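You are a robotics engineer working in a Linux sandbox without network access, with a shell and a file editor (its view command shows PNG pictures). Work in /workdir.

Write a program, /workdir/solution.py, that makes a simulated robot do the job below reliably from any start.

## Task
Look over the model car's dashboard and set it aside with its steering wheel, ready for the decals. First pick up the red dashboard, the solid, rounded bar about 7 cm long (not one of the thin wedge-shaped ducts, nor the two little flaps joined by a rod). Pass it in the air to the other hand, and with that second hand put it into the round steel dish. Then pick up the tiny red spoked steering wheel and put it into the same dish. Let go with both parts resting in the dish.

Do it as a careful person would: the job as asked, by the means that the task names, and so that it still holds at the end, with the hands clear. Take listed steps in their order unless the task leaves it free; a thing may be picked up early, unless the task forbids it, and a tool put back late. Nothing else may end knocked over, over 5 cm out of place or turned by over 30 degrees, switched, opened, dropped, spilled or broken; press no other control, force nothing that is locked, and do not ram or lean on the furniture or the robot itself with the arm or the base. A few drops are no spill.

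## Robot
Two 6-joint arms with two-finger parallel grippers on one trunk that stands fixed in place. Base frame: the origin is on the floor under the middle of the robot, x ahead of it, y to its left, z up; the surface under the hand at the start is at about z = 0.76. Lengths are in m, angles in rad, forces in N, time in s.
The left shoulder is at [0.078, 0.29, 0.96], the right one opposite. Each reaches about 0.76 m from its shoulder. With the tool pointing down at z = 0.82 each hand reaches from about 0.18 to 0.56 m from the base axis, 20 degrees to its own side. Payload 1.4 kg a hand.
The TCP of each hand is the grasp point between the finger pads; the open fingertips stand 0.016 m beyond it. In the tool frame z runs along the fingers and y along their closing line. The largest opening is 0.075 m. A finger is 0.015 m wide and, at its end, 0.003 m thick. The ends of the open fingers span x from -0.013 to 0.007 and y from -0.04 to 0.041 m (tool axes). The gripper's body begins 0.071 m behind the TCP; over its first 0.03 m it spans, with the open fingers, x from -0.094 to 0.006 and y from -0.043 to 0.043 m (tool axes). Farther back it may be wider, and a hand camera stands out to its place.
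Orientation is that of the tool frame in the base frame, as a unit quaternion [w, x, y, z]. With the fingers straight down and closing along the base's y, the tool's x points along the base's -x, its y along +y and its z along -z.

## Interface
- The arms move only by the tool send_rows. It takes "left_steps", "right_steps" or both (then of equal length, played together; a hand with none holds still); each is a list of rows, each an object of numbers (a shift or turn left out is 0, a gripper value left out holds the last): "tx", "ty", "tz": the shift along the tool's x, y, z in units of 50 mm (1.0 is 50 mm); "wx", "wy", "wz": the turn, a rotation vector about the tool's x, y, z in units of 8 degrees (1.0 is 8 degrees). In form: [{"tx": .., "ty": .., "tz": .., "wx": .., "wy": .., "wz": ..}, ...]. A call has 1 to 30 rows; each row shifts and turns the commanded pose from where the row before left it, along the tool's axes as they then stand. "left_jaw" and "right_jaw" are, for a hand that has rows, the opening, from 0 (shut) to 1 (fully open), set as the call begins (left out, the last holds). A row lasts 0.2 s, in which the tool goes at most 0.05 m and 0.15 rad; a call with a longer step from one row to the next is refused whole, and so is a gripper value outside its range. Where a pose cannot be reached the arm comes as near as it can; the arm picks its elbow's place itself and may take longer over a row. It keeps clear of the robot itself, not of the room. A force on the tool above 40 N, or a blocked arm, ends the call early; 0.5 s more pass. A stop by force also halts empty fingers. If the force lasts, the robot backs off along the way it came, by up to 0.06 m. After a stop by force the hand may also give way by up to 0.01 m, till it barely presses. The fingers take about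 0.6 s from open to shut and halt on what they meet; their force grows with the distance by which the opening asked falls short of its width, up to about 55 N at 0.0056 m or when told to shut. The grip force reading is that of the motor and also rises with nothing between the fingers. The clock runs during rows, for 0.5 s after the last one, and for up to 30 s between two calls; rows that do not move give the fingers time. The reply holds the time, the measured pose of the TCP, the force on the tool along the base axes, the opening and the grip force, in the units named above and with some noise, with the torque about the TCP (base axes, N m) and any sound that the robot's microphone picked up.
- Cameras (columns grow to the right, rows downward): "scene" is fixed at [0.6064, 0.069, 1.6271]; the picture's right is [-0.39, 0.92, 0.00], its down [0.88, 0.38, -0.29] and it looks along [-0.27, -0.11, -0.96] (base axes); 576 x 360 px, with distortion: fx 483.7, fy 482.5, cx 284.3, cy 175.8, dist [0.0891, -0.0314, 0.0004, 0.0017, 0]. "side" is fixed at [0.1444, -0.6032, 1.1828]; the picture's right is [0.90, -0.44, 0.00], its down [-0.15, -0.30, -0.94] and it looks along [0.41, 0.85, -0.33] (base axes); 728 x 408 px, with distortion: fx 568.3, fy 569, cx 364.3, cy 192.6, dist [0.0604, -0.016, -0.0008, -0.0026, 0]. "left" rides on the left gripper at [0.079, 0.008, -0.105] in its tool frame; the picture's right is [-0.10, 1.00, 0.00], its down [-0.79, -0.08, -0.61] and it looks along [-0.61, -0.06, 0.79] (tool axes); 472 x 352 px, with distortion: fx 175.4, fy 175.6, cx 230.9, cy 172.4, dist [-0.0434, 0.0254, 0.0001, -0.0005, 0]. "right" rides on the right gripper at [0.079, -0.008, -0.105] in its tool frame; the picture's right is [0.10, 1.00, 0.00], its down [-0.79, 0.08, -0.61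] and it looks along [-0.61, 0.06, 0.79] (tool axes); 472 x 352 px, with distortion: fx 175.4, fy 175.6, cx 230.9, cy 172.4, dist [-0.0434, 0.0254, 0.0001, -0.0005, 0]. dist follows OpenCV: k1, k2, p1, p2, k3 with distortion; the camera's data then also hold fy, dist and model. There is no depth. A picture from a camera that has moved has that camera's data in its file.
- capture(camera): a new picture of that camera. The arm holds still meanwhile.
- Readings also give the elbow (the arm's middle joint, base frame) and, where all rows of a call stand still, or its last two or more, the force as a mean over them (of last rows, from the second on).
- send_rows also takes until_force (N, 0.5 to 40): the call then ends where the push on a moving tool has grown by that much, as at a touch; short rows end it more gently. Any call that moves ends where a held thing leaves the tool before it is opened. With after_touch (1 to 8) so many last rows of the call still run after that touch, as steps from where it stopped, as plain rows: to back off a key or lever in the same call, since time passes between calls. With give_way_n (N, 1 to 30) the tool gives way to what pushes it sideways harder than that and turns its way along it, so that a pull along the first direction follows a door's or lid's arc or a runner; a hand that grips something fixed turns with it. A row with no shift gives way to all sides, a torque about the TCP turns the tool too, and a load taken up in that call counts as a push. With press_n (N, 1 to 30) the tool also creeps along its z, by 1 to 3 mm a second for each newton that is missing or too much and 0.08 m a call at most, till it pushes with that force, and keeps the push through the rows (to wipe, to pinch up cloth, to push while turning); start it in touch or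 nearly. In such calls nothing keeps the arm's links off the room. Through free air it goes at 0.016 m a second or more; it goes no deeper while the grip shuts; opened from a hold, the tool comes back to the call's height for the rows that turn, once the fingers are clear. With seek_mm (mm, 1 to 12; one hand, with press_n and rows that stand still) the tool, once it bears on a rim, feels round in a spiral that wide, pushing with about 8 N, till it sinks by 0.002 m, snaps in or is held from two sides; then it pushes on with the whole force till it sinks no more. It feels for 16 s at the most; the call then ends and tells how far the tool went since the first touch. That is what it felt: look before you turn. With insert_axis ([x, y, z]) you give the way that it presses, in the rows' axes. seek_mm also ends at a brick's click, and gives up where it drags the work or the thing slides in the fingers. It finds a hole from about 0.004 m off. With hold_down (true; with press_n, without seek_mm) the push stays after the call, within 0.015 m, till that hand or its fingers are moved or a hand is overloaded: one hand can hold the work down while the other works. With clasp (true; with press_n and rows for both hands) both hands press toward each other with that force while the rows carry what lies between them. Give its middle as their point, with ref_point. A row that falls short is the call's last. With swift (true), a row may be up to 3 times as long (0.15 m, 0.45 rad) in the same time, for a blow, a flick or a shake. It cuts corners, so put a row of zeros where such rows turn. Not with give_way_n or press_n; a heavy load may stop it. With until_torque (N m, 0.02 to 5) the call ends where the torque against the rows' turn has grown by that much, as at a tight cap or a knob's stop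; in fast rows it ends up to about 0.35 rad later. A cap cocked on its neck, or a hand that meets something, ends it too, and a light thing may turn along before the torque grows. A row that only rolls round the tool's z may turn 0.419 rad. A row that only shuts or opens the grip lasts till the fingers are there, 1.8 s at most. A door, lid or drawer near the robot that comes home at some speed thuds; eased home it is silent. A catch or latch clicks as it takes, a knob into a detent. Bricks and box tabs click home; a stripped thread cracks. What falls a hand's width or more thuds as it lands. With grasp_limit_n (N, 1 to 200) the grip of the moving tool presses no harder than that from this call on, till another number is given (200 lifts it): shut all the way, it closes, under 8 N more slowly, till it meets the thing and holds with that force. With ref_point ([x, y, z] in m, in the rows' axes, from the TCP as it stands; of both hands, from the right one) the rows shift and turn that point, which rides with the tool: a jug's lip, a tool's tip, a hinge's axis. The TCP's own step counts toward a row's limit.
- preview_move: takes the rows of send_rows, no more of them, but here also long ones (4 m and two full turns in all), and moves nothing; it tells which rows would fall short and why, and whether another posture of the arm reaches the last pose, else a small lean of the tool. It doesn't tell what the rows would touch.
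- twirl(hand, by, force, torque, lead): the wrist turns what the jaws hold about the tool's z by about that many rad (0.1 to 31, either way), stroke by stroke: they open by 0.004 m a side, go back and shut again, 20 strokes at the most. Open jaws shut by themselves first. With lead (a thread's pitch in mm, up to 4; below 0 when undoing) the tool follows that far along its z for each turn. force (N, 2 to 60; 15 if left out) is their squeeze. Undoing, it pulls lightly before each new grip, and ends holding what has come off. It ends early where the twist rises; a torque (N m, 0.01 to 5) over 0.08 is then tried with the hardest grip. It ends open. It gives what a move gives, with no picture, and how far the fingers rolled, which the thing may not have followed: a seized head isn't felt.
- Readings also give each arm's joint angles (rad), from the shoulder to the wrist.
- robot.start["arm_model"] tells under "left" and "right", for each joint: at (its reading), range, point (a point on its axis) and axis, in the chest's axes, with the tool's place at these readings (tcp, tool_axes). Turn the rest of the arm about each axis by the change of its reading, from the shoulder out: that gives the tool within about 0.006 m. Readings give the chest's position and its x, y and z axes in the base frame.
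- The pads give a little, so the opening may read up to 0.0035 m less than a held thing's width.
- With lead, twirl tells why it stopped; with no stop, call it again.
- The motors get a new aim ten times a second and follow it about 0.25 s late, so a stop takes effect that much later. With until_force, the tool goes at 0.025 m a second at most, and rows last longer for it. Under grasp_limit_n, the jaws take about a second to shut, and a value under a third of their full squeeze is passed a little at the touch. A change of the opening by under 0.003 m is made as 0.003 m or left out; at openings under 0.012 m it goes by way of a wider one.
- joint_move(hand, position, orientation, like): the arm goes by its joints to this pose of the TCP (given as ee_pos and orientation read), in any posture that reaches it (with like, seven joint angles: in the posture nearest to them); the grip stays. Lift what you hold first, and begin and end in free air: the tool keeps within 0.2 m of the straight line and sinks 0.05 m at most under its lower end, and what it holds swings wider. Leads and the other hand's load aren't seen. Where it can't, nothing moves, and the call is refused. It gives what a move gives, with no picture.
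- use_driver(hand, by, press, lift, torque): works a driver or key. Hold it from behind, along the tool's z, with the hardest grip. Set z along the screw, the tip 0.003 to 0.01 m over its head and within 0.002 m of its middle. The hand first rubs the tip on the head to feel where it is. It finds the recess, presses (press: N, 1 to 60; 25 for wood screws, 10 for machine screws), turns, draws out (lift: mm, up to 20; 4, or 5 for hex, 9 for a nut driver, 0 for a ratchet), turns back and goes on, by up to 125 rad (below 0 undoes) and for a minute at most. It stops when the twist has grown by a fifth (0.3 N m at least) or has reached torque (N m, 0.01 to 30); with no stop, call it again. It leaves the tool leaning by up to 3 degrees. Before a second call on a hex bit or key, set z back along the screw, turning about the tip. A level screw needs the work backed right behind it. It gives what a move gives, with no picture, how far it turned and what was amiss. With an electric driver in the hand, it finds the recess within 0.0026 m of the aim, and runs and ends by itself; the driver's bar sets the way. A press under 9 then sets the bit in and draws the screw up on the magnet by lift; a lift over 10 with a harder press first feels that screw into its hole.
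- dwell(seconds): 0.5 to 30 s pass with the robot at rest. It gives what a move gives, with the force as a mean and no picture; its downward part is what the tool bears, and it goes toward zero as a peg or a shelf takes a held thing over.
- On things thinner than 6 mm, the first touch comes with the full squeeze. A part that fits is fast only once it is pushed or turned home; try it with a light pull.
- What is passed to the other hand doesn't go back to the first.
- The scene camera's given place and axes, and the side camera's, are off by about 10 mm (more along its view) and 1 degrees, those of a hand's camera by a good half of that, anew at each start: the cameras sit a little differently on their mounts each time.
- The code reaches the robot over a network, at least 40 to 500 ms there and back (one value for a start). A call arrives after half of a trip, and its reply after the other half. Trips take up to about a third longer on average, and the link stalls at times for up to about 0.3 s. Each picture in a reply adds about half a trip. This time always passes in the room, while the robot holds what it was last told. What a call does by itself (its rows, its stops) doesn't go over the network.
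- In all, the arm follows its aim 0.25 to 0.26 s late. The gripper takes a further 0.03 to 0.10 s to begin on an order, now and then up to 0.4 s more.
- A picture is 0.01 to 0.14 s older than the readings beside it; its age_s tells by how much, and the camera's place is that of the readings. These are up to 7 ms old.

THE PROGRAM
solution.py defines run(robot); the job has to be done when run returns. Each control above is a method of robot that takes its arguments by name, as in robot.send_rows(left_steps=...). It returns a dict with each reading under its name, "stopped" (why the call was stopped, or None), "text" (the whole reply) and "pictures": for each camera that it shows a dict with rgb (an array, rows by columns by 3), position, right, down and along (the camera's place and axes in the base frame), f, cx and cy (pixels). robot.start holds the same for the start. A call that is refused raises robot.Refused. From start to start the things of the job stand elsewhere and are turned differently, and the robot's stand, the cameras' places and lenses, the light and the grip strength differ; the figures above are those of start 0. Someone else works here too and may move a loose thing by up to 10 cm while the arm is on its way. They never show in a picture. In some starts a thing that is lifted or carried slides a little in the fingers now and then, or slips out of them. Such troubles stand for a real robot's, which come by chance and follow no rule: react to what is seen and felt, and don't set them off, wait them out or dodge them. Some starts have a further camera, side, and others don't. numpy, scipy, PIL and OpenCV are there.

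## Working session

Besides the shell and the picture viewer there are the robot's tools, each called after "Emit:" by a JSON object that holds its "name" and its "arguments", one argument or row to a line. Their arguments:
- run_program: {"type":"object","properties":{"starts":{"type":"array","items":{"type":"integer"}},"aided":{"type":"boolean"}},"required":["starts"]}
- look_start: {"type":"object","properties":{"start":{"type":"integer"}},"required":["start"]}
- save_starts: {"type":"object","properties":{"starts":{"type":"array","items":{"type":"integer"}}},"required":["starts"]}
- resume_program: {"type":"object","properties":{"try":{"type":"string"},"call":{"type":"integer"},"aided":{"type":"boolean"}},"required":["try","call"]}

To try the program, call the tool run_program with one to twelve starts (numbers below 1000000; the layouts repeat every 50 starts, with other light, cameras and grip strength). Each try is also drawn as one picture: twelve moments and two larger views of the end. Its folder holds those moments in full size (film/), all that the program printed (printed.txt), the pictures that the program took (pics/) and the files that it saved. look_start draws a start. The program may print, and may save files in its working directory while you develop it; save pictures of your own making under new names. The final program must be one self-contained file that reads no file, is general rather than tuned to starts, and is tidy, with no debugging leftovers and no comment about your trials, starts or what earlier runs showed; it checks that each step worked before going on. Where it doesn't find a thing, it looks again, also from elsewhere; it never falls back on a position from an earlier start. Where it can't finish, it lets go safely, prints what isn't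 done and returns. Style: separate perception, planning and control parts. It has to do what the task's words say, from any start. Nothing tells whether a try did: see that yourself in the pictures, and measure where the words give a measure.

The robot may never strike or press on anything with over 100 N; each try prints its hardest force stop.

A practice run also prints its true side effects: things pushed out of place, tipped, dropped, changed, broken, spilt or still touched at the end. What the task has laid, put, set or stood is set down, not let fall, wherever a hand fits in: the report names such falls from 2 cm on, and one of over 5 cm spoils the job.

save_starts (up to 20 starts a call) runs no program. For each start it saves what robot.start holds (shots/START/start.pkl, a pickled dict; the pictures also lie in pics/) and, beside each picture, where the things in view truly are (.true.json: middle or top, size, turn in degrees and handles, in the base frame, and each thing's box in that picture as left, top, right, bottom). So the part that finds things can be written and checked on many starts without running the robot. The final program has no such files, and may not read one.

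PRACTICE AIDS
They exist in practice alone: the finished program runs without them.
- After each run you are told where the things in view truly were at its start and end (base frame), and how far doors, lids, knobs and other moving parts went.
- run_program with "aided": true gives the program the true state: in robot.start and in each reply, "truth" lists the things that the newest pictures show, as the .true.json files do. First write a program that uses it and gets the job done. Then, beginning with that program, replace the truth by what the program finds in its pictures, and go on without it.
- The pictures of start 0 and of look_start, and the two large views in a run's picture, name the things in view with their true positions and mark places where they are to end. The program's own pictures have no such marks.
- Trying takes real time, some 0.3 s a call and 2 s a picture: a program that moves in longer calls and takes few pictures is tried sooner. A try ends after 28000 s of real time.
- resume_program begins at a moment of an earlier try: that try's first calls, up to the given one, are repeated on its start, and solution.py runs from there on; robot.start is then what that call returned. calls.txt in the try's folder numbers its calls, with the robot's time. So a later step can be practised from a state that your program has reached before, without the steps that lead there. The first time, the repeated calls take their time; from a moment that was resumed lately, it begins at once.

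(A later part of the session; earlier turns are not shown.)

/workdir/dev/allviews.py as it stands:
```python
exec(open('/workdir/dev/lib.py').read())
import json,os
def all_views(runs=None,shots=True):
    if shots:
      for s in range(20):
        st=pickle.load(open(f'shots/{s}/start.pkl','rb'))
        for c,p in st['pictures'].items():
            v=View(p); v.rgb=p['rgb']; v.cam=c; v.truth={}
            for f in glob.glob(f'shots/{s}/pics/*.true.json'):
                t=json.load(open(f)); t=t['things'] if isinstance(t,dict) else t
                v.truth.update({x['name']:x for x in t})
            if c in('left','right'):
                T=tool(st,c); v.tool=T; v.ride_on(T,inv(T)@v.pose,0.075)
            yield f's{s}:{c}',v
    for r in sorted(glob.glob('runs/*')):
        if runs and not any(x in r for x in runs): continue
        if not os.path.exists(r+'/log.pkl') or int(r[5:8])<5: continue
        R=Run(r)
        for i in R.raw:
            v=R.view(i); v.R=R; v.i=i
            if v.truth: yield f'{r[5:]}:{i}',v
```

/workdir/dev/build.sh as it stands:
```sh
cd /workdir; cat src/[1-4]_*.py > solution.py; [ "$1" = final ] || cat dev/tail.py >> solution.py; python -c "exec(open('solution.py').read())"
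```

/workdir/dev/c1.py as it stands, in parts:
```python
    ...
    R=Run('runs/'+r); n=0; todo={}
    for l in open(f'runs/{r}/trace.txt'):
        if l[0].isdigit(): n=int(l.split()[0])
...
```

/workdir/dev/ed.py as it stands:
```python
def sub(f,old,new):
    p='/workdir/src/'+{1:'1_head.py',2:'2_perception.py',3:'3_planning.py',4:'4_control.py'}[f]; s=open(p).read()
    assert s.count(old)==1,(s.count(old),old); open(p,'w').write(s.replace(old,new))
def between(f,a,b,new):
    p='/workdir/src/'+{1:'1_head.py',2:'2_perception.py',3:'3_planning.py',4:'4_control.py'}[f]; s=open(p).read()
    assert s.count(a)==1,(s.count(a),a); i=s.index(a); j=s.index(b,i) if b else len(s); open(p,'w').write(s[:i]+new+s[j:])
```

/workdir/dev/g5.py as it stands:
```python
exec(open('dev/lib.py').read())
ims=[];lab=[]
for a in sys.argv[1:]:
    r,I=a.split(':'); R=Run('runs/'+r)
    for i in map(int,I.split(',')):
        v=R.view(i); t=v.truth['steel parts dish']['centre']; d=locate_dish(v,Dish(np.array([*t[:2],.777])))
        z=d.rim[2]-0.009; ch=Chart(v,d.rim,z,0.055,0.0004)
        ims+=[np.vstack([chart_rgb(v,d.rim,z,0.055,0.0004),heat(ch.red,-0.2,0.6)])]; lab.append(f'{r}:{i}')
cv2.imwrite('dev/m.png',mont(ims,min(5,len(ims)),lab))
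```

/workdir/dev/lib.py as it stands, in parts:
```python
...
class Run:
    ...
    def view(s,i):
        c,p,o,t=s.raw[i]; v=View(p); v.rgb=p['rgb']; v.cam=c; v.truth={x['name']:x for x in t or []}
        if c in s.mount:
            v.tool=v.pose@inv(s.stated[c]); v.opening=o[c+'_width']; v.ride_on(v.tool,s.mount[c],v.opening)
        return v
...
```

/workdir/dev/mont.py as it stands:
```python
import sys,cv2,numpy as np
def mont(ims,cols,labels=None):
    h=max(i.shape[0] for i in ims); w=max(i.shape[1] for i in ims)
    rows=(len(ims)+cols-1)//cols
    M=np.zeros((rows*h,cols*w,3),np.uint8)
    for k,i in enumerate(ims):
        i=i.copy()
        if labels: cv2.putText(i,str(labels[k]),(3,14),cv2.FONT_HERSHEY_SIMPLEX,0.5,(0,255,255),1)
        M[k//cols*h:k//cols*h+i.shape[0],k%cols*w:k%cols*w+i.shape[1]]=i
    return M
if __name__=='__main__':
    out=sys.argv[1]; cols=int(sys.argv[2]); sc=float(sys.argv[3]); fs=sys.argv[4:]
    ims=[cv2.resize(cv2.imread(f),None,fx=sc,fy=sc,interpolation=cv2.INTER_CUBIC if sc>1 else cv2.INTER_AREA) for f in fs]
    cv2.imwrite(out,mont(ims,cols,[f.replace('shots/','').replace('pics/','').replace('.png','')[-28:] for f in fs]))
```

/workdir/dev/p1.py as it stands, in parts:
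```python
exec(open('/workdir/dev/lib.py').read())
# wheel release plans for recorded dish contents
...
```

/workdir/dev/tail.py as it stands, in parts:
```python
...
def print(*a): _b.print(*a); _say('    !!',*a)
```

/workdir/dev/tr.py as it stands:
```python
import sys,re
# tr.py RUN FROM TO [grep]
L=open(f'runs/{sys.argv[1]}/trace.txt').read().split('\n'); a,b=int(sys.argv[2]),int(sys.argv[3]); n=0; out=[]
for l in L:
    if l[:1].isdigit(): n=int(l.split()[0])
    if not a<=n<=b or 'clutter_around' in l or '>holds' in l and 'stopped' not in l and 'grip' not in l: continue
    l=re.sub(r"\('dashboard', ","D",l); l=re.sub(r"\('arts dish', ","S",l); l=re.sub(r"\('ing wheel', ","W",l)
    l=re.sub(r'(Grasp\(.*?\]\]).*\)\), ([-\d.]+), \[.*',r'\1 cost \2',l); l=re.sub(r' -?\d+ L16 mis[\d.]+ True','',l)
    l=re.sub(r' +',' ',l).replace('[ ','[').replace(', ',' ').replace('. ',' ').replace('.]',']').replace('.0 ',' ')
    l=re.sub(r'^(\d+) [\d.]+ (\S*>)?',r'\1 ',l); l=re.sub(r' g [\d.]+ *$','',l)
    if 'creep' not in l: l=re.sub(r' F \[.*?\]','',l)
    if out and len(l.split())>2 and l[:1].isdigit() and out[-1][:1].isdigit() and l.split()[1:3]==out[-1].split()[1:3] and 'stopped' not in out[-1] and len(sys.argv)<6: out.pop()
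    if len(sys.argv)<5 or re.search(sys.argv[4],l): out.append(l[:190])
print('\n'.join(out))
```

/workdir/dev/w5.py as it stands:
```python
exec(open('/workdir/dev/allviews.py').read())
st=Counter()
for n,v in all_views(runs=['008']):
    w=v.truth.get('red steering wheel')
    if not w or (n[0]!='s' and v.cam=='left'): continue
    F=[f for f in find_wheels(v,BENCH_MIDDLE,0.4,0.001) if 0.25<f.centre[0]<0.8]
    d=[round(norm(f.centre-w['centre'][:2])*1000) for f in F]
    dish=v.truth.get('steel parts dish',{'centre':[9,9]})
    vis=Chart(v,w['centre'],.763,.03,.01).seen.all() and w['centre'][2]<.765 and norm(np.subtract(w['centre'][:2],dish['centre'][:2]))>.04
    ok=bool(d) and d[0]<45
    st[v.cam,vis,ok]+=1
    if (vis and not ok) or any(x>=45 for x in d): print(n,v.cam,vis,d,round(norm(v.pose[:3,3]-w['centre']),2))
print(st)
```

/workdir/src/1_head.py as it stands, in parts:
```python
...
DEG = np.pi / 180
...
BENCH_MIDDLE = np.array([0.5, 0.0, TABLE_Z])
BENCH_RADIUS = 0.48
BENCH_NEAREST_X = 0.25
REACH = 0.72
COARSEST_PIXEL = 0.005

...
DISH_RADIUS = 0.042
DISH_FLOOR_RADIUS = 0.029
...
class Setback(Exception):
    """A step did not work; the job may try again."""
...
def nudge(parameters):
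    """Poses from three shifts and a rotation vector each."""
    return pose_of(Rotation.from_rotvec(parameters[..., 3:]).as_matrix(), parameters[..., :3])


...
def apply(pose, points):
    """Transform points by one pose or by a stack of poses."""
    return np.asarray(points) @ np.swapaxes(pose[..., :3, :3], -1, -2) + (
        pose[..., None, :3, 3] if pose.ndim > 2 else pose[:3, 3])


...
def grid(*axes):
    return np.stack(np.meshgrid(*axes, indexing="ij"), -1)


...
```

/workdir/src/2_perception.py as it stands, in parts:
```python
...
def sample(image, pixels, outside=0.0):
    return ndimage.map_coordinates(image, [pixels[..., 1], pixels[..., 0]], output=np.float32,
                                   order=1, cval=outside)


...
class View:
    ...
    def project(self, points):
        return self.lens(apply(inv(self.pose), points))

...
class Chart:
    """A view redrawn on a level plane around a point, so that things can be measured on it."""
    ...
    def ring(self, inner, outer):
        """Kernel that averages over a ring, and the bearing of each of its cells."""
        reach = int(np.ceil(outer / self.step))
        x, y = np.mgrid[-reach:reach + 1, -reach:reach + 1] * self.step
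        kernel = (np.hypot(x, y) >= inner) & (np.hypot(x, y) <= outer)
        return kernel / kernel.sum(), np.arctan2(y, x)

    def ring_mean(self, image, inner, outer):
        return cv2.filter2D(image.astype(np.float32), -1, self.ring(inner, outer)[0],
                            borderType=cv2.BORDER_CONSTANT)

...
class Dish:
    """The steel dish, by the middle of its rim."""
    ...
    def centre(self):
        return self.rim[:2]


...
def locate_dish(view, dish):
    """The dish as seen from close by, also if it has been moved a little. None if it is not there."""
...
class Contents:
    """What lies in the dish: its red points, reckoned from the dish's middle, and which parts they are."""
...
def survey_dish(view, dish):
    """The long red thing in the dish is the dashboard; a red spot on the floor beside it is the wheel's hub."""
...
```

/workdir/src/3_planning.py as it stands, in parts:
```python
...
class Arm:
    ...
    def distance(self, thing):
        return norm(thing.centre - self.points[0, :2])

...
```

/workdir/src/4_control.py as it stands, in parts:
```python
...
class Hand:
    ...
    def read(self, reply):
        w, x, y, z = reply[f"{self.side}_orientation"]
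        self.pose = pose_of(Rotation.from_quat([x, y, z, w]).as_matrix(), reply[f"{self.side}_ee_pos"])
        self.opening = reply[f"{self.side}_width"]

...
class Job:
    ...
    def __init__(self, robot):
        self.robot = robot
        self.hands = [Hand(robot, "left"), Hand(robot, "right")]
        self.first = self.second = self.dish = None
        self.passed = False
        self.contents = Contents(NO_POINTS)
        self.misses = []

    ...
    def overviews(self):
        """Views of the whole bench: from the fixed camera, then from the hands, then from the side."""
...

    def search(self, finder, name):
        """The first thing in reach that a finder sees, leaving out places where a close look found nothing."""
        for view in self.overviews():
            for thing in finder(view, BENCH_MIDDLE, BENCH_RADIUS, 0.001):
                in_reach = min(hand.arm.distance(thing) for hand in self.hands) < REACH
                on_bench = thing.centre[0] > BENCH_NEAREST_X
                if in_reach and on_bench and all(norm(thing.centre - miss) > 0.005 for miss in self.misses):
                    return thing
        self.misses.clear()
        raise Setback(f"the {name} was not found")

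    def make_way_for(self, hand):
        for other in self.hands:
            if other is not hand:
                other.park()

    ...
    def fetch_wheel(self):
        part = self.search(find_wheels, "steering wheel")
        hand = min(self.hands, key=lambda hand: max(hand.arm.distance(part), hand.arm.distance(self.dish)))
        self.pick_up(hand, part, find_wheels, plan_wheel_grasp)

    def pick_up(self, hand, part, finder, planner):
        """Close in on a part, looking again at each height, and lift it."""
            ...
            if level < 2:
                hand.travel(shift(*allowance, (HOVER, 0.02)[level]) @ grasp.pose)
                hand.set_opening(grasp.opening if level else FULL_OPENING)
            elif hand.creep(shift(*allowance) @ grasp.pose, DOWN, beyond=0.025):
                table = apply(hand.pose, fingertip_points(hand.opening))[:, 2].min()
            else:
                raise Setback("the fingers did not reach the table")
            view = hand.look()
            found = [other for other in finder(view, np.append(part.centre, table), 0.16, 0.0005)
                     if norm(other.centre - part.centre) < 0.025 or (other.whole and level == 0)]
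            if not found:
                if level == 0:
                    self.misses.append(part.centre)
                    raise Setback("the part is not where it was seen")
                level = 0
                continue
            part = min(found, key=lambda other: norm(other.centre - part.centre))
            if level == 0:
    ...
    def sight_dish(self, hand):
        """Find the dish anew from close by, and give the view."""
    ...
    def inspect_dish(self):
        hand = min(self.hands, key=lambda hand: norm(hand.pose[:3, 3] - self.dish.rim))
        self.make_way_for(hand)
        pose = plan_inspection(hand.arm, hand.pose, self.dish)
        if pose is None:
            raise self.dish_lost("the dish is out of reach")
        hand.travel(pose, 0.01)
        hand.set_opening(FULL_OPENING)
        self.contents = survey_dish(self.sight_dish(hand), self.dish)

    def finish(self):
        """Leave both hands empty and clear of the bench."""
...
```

Emit:
{"name": "run_program", "arguments": {
  "starts": [2,5,6,7,8,9],
  "aided": true
}}

```text
start 2: the program ran to its end; ended at 513 s after 235 calls; force stops 0; side effects: none; picture: runs/009_start2/film.png
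truly, at the start (base frame, m): red dashboard middle [0.552, -0.003, 0.765], turned -57.0 degrees; steel parts dish middle [0.625, -0.131, 0.768], turned -137.0 degrees; red steering wheel middle [0.573, -0.226, 0.762], turned -145.0 degrees; tweezers leaf middle [0.601, -0.3, 0.763], turned to -0.0 degrees (shut 0.0, open 4.0); steel tweezers middle [0.606, -0.3, 0.764], turned -90.0 degrees; red cabin tub middle [0.656, 0.052, 0.771], turned -70.0 degrees
truly, at the end (base frame, m): red dashboard middle [0.615, -0.136, 0.773], turned -83.0 degrees; steel parts dish middle [0.622, -0.134, 0.768], turned -135.0 degrees; red steering wheel middle [0.6, -0.131, 0.766], turned 63.0 degrees; grey sanding stick middle [0.615, 0.4, 0.762], turned -86.0 degrees; tweezers leaf middle [0.601, -0.3, 0.763], turned to -0.0 degrees (shut 0.0, open 4.0); steel tweezers middle [0.606, -0.3, 0.764], turned -90.0 degrees
truly, parts that move: tweezers leaf turns from 0 (shut) to 4 (open) degrees: -0 at the start, -0 to -0 on the way, -0 at the end
Setback: the part is not where it was seen.
Setback: the steering wheel was not found.
Setback: the part is out of reach.
Both parts lie in the dish.

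start 5: the program ran to its end; ended at 312 s after 179 calls; force stops 0; side effects: none; picture: runs/009_start5/film.png
truly, at the start (base frame, m): red dashboard middle [0.432, 0.015, 0.765], turned -16.0 degrees; steel parts dish middle [0.531, -0.12, 0.768], turned 134.0 degrees; red steering wheel middle [0.477, -0.331, 0.762], turned -173.0 degrees; grey sanding stick middle [0.515, 0.4, 0.762], turned -86.0 degrees; tweezers leaf middle [0.501, -0.3, 0.763], turned to -0.0 degrees (shut 0.0, open 4.0); steel tweezers middle [0.506, -0.3, 0.764], turned -90.0 degrees; steel paint stirrer middle [0.582, 0.578, 0.761], turned 0.0 degrees; yellow cement brush middle [0.601, 0.606, 0.763], turned 3.0 degrees; wide green paintbrush middle [0.596, 0.633, 0.763], turned -2.0 degrees; turntable platter middle [0.37, 0.79, 0.789], turned to 0.0 degrees (shut 0.0, open 360.0); display turntable middle [0.359, 0.79, 0.773], turned -90.0 degrees; fine blue paintbrush middle [0.601, 0.658, 0.763], turned -6.0 degrees
truly, at the end (base frame, m): red dashboard middle [0.53, -0.12, 0.774], turned -67.0 degrees; steel parts dish middle [0.529, -0.12, 0.768], turned 136.0 degrees; red steering wheel middle [0.547, -0.114, 0.766], turned 149.0 degrees; grey sanding stick middle [0.515, 0.4, 0.762], turned -86.0 degrees; tweezers leaf middle [0.501, -0.3, 0.763], turned to -0.0 degrees (shut 0.0, open 4.0); steel tweezers middle [0.506, -0.3, 0.764], turned -90.0 degrees; steel paint stirrer middle [0.582, 0.578, 0.761], turned 0.0 degrees; kit box lid middle [0.645, -0.482, 0.78], turned 0.0 degrees; open kit box middle [0.435, -0.765, 0.784], turned 180.0 degrees; clear window piece middle [0.488, -0.739, 0.767], turned -170.0 degrees; red body shell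 middle [0.395, -0.811, 0.782], turned -92.0 degrees
truly, parts that move: tweezers leaf turns from 0 (shut) to 4 (open) degrees: -0 at the start, -0 to -0 on the way, -0 at the end; turntable platter turns from 0 (shut) to 360 (open) degrees: 0 at the start, 0 to 0 on the way, 0 at the end
Both parts lie in the dish.

start 6: the program ran to its end; ended at 523 s after 204 calls; force stops 0; side effects: none; picture: runs/009_start6/film.png
truly, at the start (base frame, m): red dashboard middle [0.467, 0.21, 0.765], turned -88.0 degrees; steel parts dish middle [0.532, -0.067, 0.768], turned -99.0 degrees; red steering wheel middle [0.378, -0.144, 0.762], turned 145.0 degrees; tweezers leaf middle [0.501, -0.2, 0.763], turned to -0.0 degrees (shut 0.0, open 4.0); steel tweezers middle [0.506, -0.2, 0.764], turned -90.0 degrees; grey sanding stick middle [0.515, 0.5, 0.762], turned -86.0 degrees; red cabin tub middle [0.556, 0.152, 0.771], turned -70.0 degrees
truly, at the end (base frame, m): red dashboard middle [0.534, -0.062, 0.771], turned 132.0 degrees; steel parts dish middle [0.529, -0.063, 0.768], turned -93.0 degrees; red steering wheel middle [0.378, -0.144, 0.762], turned 145.0 degrees; grey sanding stick middle [0.515, 0.5, 0.762], turned -86.0 degrees; open kit box middle [0.435, -0.665, 0.784], turned 180.0 degrees; red body shell middle [0.395, -0.711, 0.782], turned -92.0 degrees; clear window piece middle [0.488, -0.639, 0.767], turned -170.0 degrees; tweezers leaf middle [0.501, -0.2, 0.763], turned to -0.0 degrees (shut 0.0, open 4.0); rear silver model wheel middle [0.463, -0.687, 0.767], turned -90.0 degrees; steel tweezers middle [0.506, -0.2, 0.764], turned -90.0 degrees; rear model tyre middle [0.463, -0.687, 0.767], turned -90.0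 degrees; front silver model wheel middle [0.505, -0.67, 0.765], turned -90.0 degrees; rear silver model wheel middle [0.501, -0.71, 0.767], turned -90.0 degrees; rear model tyre middle [0.501, -0.71, 0.767], turned -90.0 degrees; kit box lid middle [0.645, -0.382, 0.78], turned 0.0 degrees; front silver model wheel middle [0.485, -0.745, 0.765], turned -90.0 degrees
truly, parts that move: tweezers leaf turns from 0 (shut) to 4 (open) degrees: -0 at the start, -0 to -0 on the way, -0 at the end
Setback: the part is not where it was seen.
Setback: the part is out of reach.
Setback: the part is not where it was seen.
Setback: the part is not where it was seen.
Setback: the part is not where it was seen.
Setback: the part is not where it was seen.
Not done: putting the dashboard into the dish; putting the steering wheel into the dish.

start 7: the program ran to its end; ended at 383 s after 168 calls; force stops 0; side effects: none; picture: runs/009_start7/film.png
truly, at the start (base frame, m): red dashboard middle [0.448, 0.146, 0.765], turned -125.0 degrees; steel parts dish middle [0.539, -0.018, 0.768], turned 101.0 degrees; red steering wheel middle [0.452, 0.021, 0.762], turned -124.0 degrees; red cabin tub middle [0.556, 0.152, 0.771], turned -70.0 degrees; tweezers leaf middle [0.501, -0.2, 0.763], turned to -0.0 degrees (shut 0.0, open 4.0); steel tweezers middle [0.506, -0.2, 0.764], turned -90.0 degrees; grey sanding stick middle [0.515, 0.5, 0.762], turned -86.0 degrees; red car seat middle [0.675, 0.301, 0.771], turned -150.0 degrees; left-hand red intake duct middle [0.697, 0.265, 0.765], turned -52.0 degrees; small clear bag middle [0.68, 0.088, 0.763]
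truly, at the end (base frame, m): red dashboard middle [0.538, -0.02, 0.771], turned 142.0 degrees; steel parts dish middle [0.536, -0.02, 0.768], turned 107.0 degrees; red steering wheel middle [0.518, -0.029, 0.766], turned 147.0 degrees; grey sanding stick middle [0.515, 0.5, 0.762], turned -86.0 degrees; open kit box middle [0.435, -0.665, 0.784], turned 180.0 degrees; red body shell middle [0.395, -0.711, 0.782], turned -92.0 degrees; clear window piece middle [0.488, -0.639, 0.767], turned -170.0 degrees; tweezers leaf middle [0.501, -0.2, 0.763], turned to -0.0 degrees (shut 0.0, open 4.0); rear silver model wheel middle [0.463, -0.687, 0.767], turned -90.0 degrees; rear model tyre middle [0.463, -0.687, 0.767], turned -90.0 degrees; steel tweezers middle [0.506, -0.2, 0.764], turned -90.0 degrees; front silver model wheel middle [0.505, -0.67, 0.765], turned -90.0 degrees; rear silver model wheel middle [0.501, -0.71, 0.767], turned -90.0 degrees; rear model tyre middle [0.501, -0.71, 0.767], turned -90.0 degrees; kit box lid middle [0.645, -0.382, 0.78], turned 0.0 degrees; front silver model wheel middle [0.485, -0.745, 0.765], turned -90.0 degrees
truly, parts that move: tweezers leaf turns from 0 (shut) to 4 (open) degrees: -0 at the start, -0 to -0 on the way, -0 at the end
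Both parts lie in the dish.

start 8: the program ran to its end; ended at 294 s after 154 calls; force stops 0; side effects: none; picture: runs/009_start8/film.png
truly, at the start (base frame, m): red dashboard middle [0.431, 0.148, 0.765], turned 44.0 degrees; steel parts dish middle [0.59, -0.088, 0.768], turned 118.0 degrees; red steering wheel middle [0.492, -0.059, 0.762], turned -35.0 degrees; tweezers leaf middle [0.551, -0.25, 0.763], turned to -0.0 degrees (shut 0.0, open 4.0); steel tweezers middle [0.556, -0.25, 0.764], turned -90.0 degrees; red cabin tub middle [0.606, 0.102, 0.771], turned -70.0 degrees
truly, at the end (base frame, m): red dashboard middle [0.584, -0.09, 0.773], turned -111.0 degrees; steel parts dish middle [0.59, -0.092, 0.768], turned 119.0 degrees; red steering wheel middle [0.609, -0.093, 0.766], turned -9.0 degrees; grey sanding stick middle [0.565, 0.45, 0.762], turned -86.0 degrees; tweezers leaf middle [0.551, -0.25, 0.763], turned to -0.0 degrees (shut 0.0, open 4.0); steel tweezers middle [0.556, -0.25, 0.764], turned -90.0 degrees; open kit box middle [0.485, -0.715, 0.784], turned 180.0 degrees; red body shell middle [0.445, -0.761, 0.782], turned -92.0 degrees; clear window piece middle [0.538, -0.689, 0.767], turned -170.0 degrees; rear silver model wheel middle [0.513, -0.737, 0.767], turned -90.0 degrees; rear model tyre middle [0.513, -0.737, 0.767], turned -90.0 degrees
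truly, parts that move: tweezers leaf turns from 0 (shut) to 4 (open) degrees: -0 at the start, -0 to -0 on the way, -0 at the end
Both parts lie in the dish.

start 9: the program ran to its end; ended at 495 s after 215 calls; force stops 0; side effects: none; picture: runs/009_start9/film.png
truly, at the start (base frame, m): red dashboard middle [0.502, 0.091, 0.765], turned -176.0 degrees; steel parts dish middle [0.588, -0.095, 0.768], turned 126.0 degrees; red steering wheel middle [0.477, -0.154, 0.762], turned 36.0 degrees; tweezers leaf middle [0.551, -0.25, 0.763], turned to -0.0 degrees (shut 0.0, open 4.0); steel tweezers middle [0.556, -0.25, 0.764], turned -90.0 degrees; grey sanding stick middle [0.565, 0.45, 0.762], turned -86.0 degrees; red cabin tub middle [0.606, 0.102, 0.771], turned -70.0 degrees; turntable button middle [0.311, 0.84, 0.776], slid to -0.0 (shut 0.0, open 0.002)
truly, at the end (base frame, m): red dashboard middle [0.6, -0.109, 0.772], turned 125.0 degrees; steel parts dish middle [0.599, -0.108, 0.768], turned 129.0 degrees; red steering wheel middle [0.58, -0.113, 0.766], turned 43.0 degrees; grey sanding stick middle [0.565, 0.45, 0.762], turned -86.0 degrees; tweezers leaf middle [0.551, -0.25, 0.763], turned to -0.0 degrees (shut 0.0, open 4.0); steel tweezers middle [0.556, -0.25, 0.764], turned -90.0 degrees; open kit box middle [0.485, -0.715, 0.784], turned 180.0 degrees; red body shell middle [0.445, -0.761, 0.782], turned -92.0 degrees; clear window piece middle [0.538, -0.689, 0.767], turned -170.0 degrees
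truly, parts that move: tweezers leaf turns from 0 (shut) to 4 (open) degrees: -0 at the start, -0 to -0 on the way, -0 at the end; turntable button slides from 0 (shut) to 2 (open) mm: -0 at the start, -0 to -0 on the way, -0 at the end; gooseneck lamp button slides from 0 (shut) to 3 (open) mm: -0 at the start, -0 to -0 on the way, -0 at the end
Setback: the part is not where it was seen.
Setback: the part is not where it was seen.
Both parts lie in the dish.
```

```bash
cd /workdir; for r in 6 2 9; do echo == $r; python dev/tr.py 009_start$r 0 999 "scene|find_wheels|find_dashb|survey|!!|grasp" | cut -c1-140 | tail -n +8 | head -48; done
```

```text
== 6
13 scene [D[425 291 765] -84 0) S[532 -67 768] -99 0) W[378 -144 762] 145 0)]
 find_dashboards (Part([424.7 286.1] -81 L65 mis0.6 True))
 plan_dashboard_grasp Grasp([[426.1 286.3 776 ] ypr[-81 0 180]] cost 1.0000
 find_dashboards (Part([420.6 282.1] -85 L65 mis0.8 True))
 plan_dashboard_grasp Grasp([[422.2 282.3 776 ] ypr[-85 0 180]] cost 0.2231
 find_dashboards (Part([421.7 283.2] -85 L64 mis1.5 True))
 find_dashboards (Part([422.5 284.7] -85 L64 mis1.3 True))
 survey_dish Contents(arr(1888 2) False False)
105 scene [D[534 -62 771] 132 80) S[529 -63 768] -93 0) W[378 -144 762] 145 0)]
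 find_dashboards ()
 find_dashboards ()
 find_dashboards ()
 find_dashboards ()
 find_dashboards (Part([651.6 268.2] -58 L71 mis4.3 True))
 plan_dashboard_grasp None
 !! Setback: the part is out of reach.
 survey_dish Contents(arr(1625 2) False False)
122 scene [D[534 -62 771] 132 80) S[529 -63 768] -93 0) W[378 -144 762] 145 0)]
 find_dashboards (Part([544.1 -80.6] 132 L77 mis6.7 True))
 plan_dashboard_grasp Grasp([[538.4 -77 778 ] ypr[-49 -15 -176]] cost 2.2605
 find_dashboards ()
 !! Setback: the part is not where it was seen.
 survey_dish Contents(arr(1939 2) False False)
132 scene [D[534 -62 771] 132 80) S[529 -63 768] -93 0) W[378 -144 762] 145 0)]
 find_dashboards (Part([544.6 -81 ] 133 L77 mis6.8 True))
 find_dashboards ()
 find_dashboards ()
 find_dashboards ()
 find_dashboards (Part([651.2 268.2] -58 L71 mis4.5 True))
 find_dashboards (Part([535.9 -69 ] 138 L72 mis1.8 True))
 plan_dashboard_grasp Grasp([[530.9 -64.6 778.1] ypr[-51 -15 -176]] cost 2.7468
 find_dashboards ()
 !! Setback: the part is not where it was seen.
 survey_dish Contents(arr(1858 2) False False)
155 scene [D[534 -62 771] 132 80) S[529 -63 768] -93 0) W[378 -144 762] 145 0)]
 find_dashboards ()
 find_dashboards ()
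 find_dashboards (Part([524.2 -57.2] 132 L66 mis8.1 True))
 plan_dashboard_grasp Grasp([[519.5 -54.3 777.7] ypr[-49 -10 -176]] cost 1.6117
 find_dashboards ()
 !! Setback: the part is not where it was seen.
 survey_dish Contents(arr(1871 2) False False)
172 scene [D[534 -62 771] 132 80) S[529 -63 768] -93 0) W[378 -144 762] 145 0)]
 find_dashboards (Part([544.5 -80.9] 132 L77 mis5.9 True))
 find_dashboards ()
 find_dashboards ()
 find_dashboards ()
 find_dashboards (Part([651.6 267.8] -58 L71 mis4.7 True))
== 2
 find_dashboards (Part([579 87.7] -68 L61 mis3.5 False))
 find_dashboards ()
 !! Setback: the part is not where it was seen.
23 scene [D[589 85 765] -67 0) S[625 -131 768] -137 0) W[573 -226 762] -145 0)]
 find_dashboards (Part([584.8 105.8] -67 L67 mis0.1 True))
 plan_dashboard_grasp Grasp([[585.9 104.6 778.3] ypr[111 30 175]] cost 3.7210
 find_dashboards (Part([583.9 91.7] -65 L64 mis1.4 True))
 plan_dashboard_grasp Grasp([[584.2 91.2 777.9] ypr[120 35 175]] cost 5.0478
 find_dashboards (Part([583.1 94.9] -66 L63 mis3 True))
 find_dashboards (Part([585.6 95.9] -66 L65 mis2.4 True))
 survey_dish Contents(arr(2522 2) True False)
125 scene [D[621 -135 773] -85 29) S[625 -135 768] -136 0) W[573 -226 762] -145 0)]
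 find_wheels (Part([567 -211] 128 L15 mis234.4 True))
 plan_wheel_grasp Grasp([[567 -211.1 776.4] ypr[80 -5 180]] cost 3.3432
 find_wheels (Part([568.5 -218.5] -90 L15 mis338.9 True))
 plan_wheel_grasp Grasp([[568.5 -218.6 776.4] ypr[80 -5 180]] cost 2.0400
 find_wheels (Part([572.5 -220 ] -52 L15 mis339.2 True) Part([572.5 -220 ] -52 L15 mis339.2 True))
 find_wheels (Part([573 -220.5] 135 L15 mis338.9 True))
 find_wheels (Part([575 -221.5] 90 L15 mis338.9 True))
 survey_dish Contents(arr(2962 2) True False)
184 scene [D[615 -136 773] -83 26) S[622 -134 768] -135 0) W[600 -131 766] 63 0)]
 find_wheels ()
 find_wheels ()
 find_wheels ()
 find_wheels ()
 find_wheels ()
 find_wheels ()
 find_wheels ()
 find_wheels ()
 find_wheels ()
 find_wheels ()
 !! Setback: the steering wheel was not found.
 survey_dish Contents(arr(3345 2) True False)
212 scene [D[615 -136 773] -83 26) S[622 -134 768] -135 0) W[600 -131 766] 63 0)]
 find_wheels ()
 find_wheels ()
 find_wheels ()
 find_wheels ()
 find_wheels ()
 find_wheels ()
 find_wheels (Part([712 106.5] -45 L15 mis234.1 True))
 plan_wheel_grasp None
 !! Setback: the part is out of reach.
 survey_dish Contents(arr(3456 2) True True)
 !! Both parts lie in the dish.
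== 9
 find_dashboards (Part([497.8 93.6] -174 L64 mis1.2 True))
 plan_dashboard_grasp Grasp([[497.8 91.9 776.8] ypr[-174 10 180]] cost 0.2803
 find_dashboards (Part([497.4 93.3] -174 L64 mis1.7 True))
 find_dashboards (Part([497.4 92 ] -174 L64 mis1.9 True))
 survey_dish Contents(arr(3029 2) True False)
106 scene [D[593 -98 772] 114 53) S[591 -97 768] 126 0) W[477 -154 762] 36 0)]
 find_wheels (Part([450.5 -161 ] 97 L15 mis234.5 True))
 plan_wheel_grasp Grasp([[450.5 -161 776 ] ypr[180 0 180]] cost 0.0076
 find_wheels (Part([474 -149] -81 L15 mis339 True))
 plan_wheel_grasp Grasp([[474 -149 776] ypr[180 0 180]] cost 0.1788
 find_wheels (Part([474 -147.5] -81 L15 mis339 True))
 plan_wheel_grasp Grasp([[474 -147.5 776 ] ypr[180 0 180]] cost 0.1617
 find_wheels (Part([474 -150.5] 98 L15 mis339.2 True))
 find_wheels (Part([473 -153.5] 98 L15 mis339.1 True))
 survey_dish Contents(arr(3479 2) True False)
162 scene [D[590 -100 772] 114 54) S[588 -99 768] 126 0) W[574 -103 766] 42 0)]
 find_wheels ()
 find_wheels ()
 find_wheels ()
 find_wheels ()
 find_wheels ()
 find_wheels (Part([660 -289] -180 L15 mis234.2 True))
 plan_wheel_grasp Grasp([[655.4 -289 776.5] ypr[180 35 180]] cost 13.2889
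 find_wheels ()
 !! Setback: the part is not where it was seen.
 survey_dish Contents(arr(3450 2) True False)
185 scene [D[590 -100 772] 114 54) S[588 -99 768] 126 0) W[574 -103 766] 42 0)]
 find_wheels ()
 find_wheels ()
 find_wheels ()
 find_wheels ()
 find_wheels ()
 find_wheels (Part([573.5 -98.5] -32 L15 mis234.2 True) Part([660.5 -288 ] 0 L15 mis234.2 True))
 plan_wheel_grasp Grasp([[571.5 -99.7 777 ] ypr[-150 25 180]] cost 7.2500
 find_wheels (Part([577 -96] 147 L15 mis339 True))
 plan_wheel_grasp Grasp([[575 -97.2 777 ] ypr[-150 25 180]] cost 11.8156
 find_wheels ()
 find_wheels ()
 !! Setback: the part is not where it was seen.
 survey_dish Contents(arr(3543 2) True True)
 !! Both parts lie in the dish.
```

```bash
cd /workdir && cat > dev/sv.sh <<'EOF'
for r in "$@"; do echo -n "$r:"; awk '/^[0-9]/{n=$1} /survey_dish/{printf "%s%s",s,n; s=","}' runs/$r/trace.txt; echo -n " "; done
EOF
sh dev/sv.sh 009_start2 009_start6 009_start9 009_start5 009_start7 009_start8; python dev/g5.py $(sh dev/sv.sh 009_start2 009_start9) $(sh dev/sv.sh 009_start6 | cut -d, -f1-2)
```

```text
009_start2:122,181,209,233 009_start6:102,119,129,152,169 009_start9:103,159,182,213 009_start5:115,177 009_start7:104,166 009_start8:96,152 
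```

View /workdir/dev/m.png

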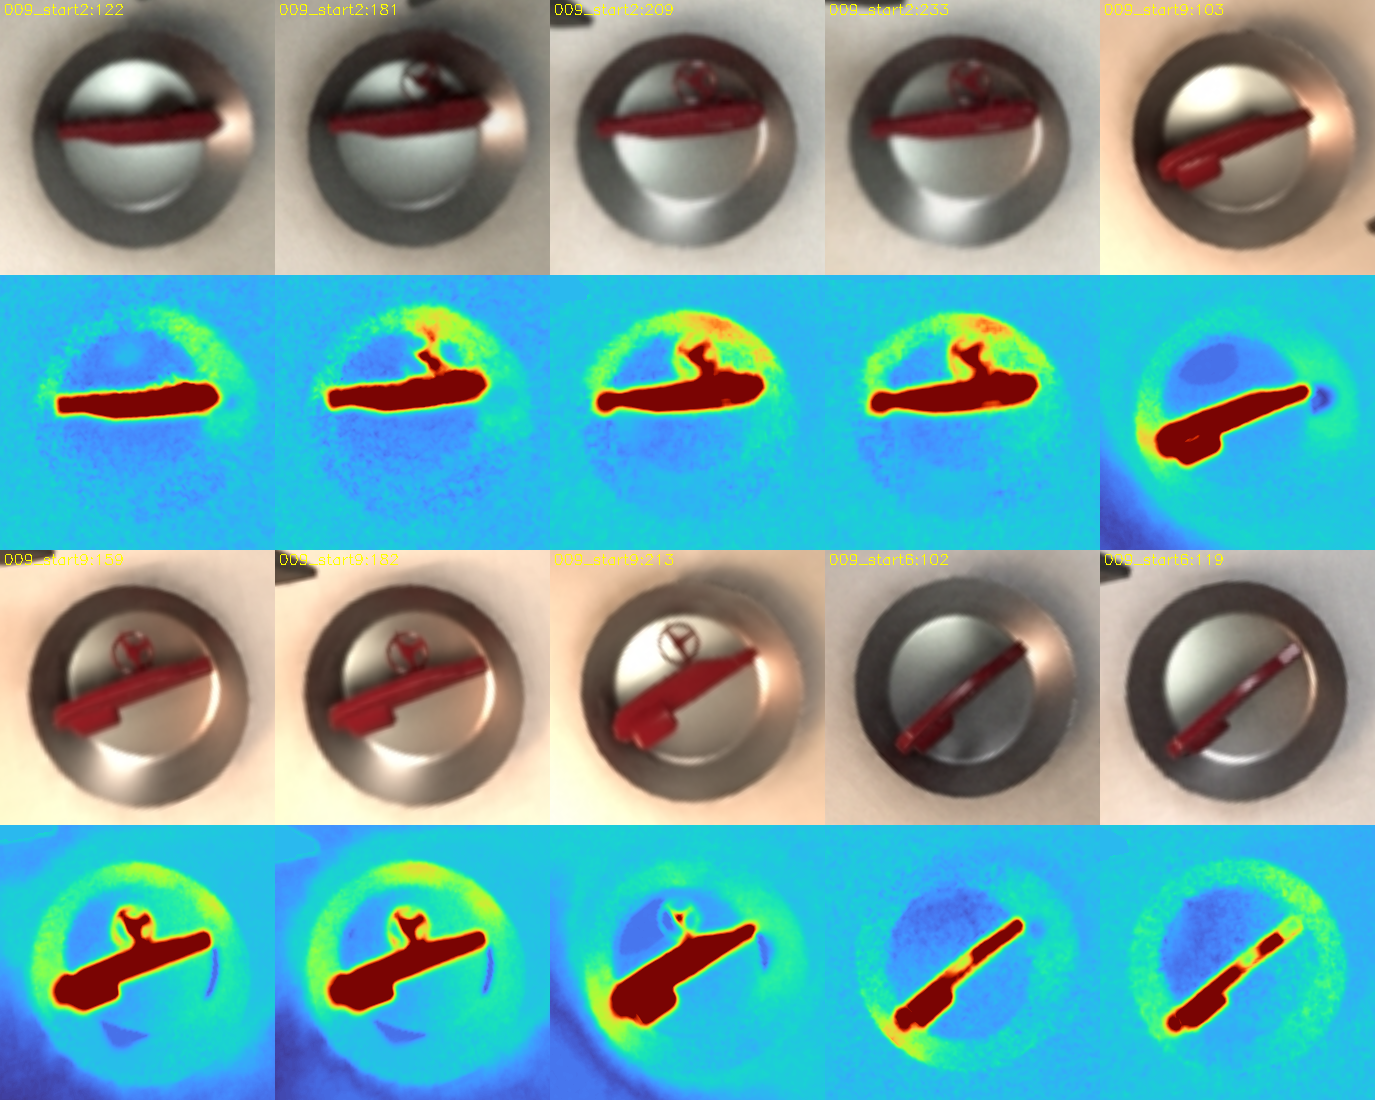

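```bash
cd /workdir && python - <<'EOF'
exec(open('/workdir/dev/ed.py').read())
between(2,'def survey_dish','def clutter_around','''def survey_dish(view, dish):
    """A red strip right across the dish is the dashboard; a small red spot beside it is the wheel's hub."""
    chart = Chart(view, dish.centre, dish.rim[2] - 0.008, DISH_RADIUS + 0.01, 0.0005)
    offsets = chart.xy - dish.centre
    inside = norm(offsets, axis=-1) < DISH_RADIUS
    threshold = np.clip(0.6 * np.percentile(chart.red[inside], 95), 0.18, 0.38)  # steel mirrors red faintly
    points = offsets[inside & (chart.red > threshold)]

    shifts = np.linspace(-0.012, 0.012, 13)
    strips = nudge(grid(shifts, shifts, [-0.008], [0], [0], np.arange(0, 180, 4) * DEG).reshape(-1, 6))
    strip = grid(np.linspace(-0.03, 0.03, 21), [-0.002, 0, 0.002], [0]).reshape(-1, 3)
    reds = sample(view.red, view.project(dish.rim + apply(strips, strip)))
    best = np.minimum(reds, 2 * threshold).mean(1).argmax()

    red = np.minimum(chart.red, 0.7)
    spots = chart.ring_mean(red - ndimage.grey_opening(red, footprint=chart.ring(0, 0.0045)[0] > 0), 0, 0.003)
    beside = np.abs((offsets - strips[best, :2, 3]) @ strips[best, :2, 1]) > 0.009
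    hub = spots[beside & (norm(offsets, axis=-1) < DISH_FLOOR_RADIUS)].max()
    return Contents(points, np.mean(reds[best] > threshold), hub)


''')
EOF
cat > dev/c4.py <<'EOF'
exec(open('/workdir/dev/lib.py').read())
for r in sys.argv[1:]:
    R=Run(r); n=0; todo={}
    for l in open(f'{r}/trace.txt'):
        if l[0].isdigit(): n=int(l.split()[0])
        elif 'survey_dish' in l: todo[n]=True
    for i,sv in todo.items():
        v=R.view(i); t=v.truth['steel parts dish']['centre']; g=Dish(np.array([t[0],t[1],.777])); d=locate_dish(v,g)
        w=v.truth.get('red steering wheel',{'centre':[9,9]})['centre']; b=v.truth.get('red dashboard',{'centre':[9,9]})['centre']
        if d is None: print(r[5:],i,None); continue
        c=survey_dish(v,d)
        print(r[5:],i,'bar',int(norm(np.subtract(b[:2],t[:2]))<.04),round(float(c.dashboard),2),'wheel',int(norm(np.subtract(w[:2],t[:2]))<.04),round(float(c.wheel),2))
EOF
python dev/c4.py runs/00[789]* | paste - - -
```

```text
008_start0 118 bar 1 0.92 wheel 0 0.02	008_start0 173 bar 1 0.97 wheel 1 0.46	008_start1 123 bar 1 1.0 wheel 0 0.09
008_start1 189 bar 1 1.0 wheel 1 0.41	008_start1 205 bar 1 1.0 wheel 1 0.43	008_start2 208 bar 1 0.95 wheel 0 0.03
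008_start2 266 bar 1 1.0 wheel 0 0.04	008_start2 337 bar 1 1.0 wheel 0 0.04	008_start3 98 bar 1 1.0 wheel 0 0.04
008_start3 152 bar 1 0.95 wheel 1 0.47	008_start3 182 bar 1 1.0 wheel 1 0.37	008_start3 224 bar 1 0.94 wheel 1 0.39
008_start3 383 bar 1 0.94 wheel 1 0.58	009_start2 122 bar 1 1.0 wheel 0 0.03	009_start2 181 bar 1 1.0 wheel 1 0.41
009_start2 209 bar 1 1.0 wheel 1 0.39	009_start2 233 bar 1 1.0 wheel 1 0.39	009_start5 115 bar 1 1.0 wheel 0 0.02
009_start5 177 bar 1 1.0 wheel 1 0.44	009_start6 102 bar 1 0.92 wheel 0 0.03	009_start6 119 bar 1 0.83 wheel 0 0.03
009_start6 129 bar 1 0.95 wheel 0 0.03	009_start6 152 bar 1 0.94 wheel 0 0.04	009_start6 169 bar 1 0.95 wheel 0 0.03
009_start7 104 bar 1 1.0 wheel 0 0.08	009_start7 166 bar 1 1.0 wheel 1 0.5	009_start8 96 bar 1 1.0 wheel 0 0.02
009_start8 152 bar 1 1.0 wheel 1 0.39	009_start9 103 bar 1 1.0 wheel 0 0.11	009_start9 159 bar 1 1.0 wheel 1 0.45
009_start9 182 bar 1 1.0 wheel 1 0.46	009_start9 213 bar 1 1.0 wheel 1 0.3	
```

```bash
cd /workdir && python - <<'EOF'
exec(open('/workdir/dev/ed.py').read())
sub(2,"return Contents(points, np.mean(reds[best] > threshold), hub)","return Contents(points, np.mean(reds[best] > threshold) > 0.6, hub > 0.2)")
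sub(1,"COARSEST_PIXEL = 0.005","COARSEST_PIXEL = 0.0037")
sub(4,'''        self.passed = False
''','''        self.passed = self.wheel_lifted = False
''')
between(4,'    def search(','    def make_way_for','''    def within_reach(self, thing):
        """Whether a thing lies on the bench where a hand can get it, and not in the dish already."""
        in_dish = self.dish and norm(thing.centre - self.dish.centre) < DISH_RADIUS
        nearest = min(hand.arm.distance(thing) for hand in self.hands)
        return nearest < REACH and thing.centre[0] > BENCH_NEAREST_X and not in_dish

    def search(self, finder, name):
        """The first thing in reach that a finder sees, leaving out places where a close look found nothing."""
        for view in self.overviews():
            for thing in filter(self.within_reach, finder(view, BENCH_MIDDLE, BENCH_RADIUS, 0.001)):
                if all(norm(thing.centre - miss) > 0.005 for miss in self.misses):
                    return thing
        self.misses.clear()
        raise Setback(f"the {name} was not found")

''')
sub(4,'''        self.pick_up(hand, part, find_wheels, plan_wheel_grasp)
''','''        self.pick_up(hand, part, find_wheels, plan_wheel_grasp)
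        self.wheel_lifted = True
''')
sub(4,'''            found = [other for other in finder(view, np.append(part.centre, table), 0.16, 0.0005)
                     if norm''','''            found = finder(view, np.append(part.centre, table), 0.16, 0.0005)
            found = [other for other in filter(self.within_reach, found)
                     if norm''')
sub(4,'''        self.contents = survey_dish(self.sight_dish(hand), self.dish)
''','''        self.contents = survey_dish(self.sight_dish(hand), self.dish)
        self.contents.wheel &= self.wheel_lifted
''')
EOF
sh dev/build.sh; python dev/w5.py | sed 's/np.\(True\|False\)_/\1/g' | paste - - -
```

```text
s13:side side False [288] 1.07	s18:scene scene True [12, 246] 1.07	s19:scene scene True [17, 242] 1.07
008_start1:123 right True [9, 170] 0.21	008_start3:131 right False [107] 0.13	Counter({('right', False, False): 83, ('right', False, True): 36, ('scene', True, True): 35, ('right', True, True): 35, ('left', False, False): 18, ('side', False, False): 11, ('side', True, True): 10, ('scene', False, False): 7, ('left', False, True): 2, ('side', False, True): 1, ('scene', False, True): 1})
```

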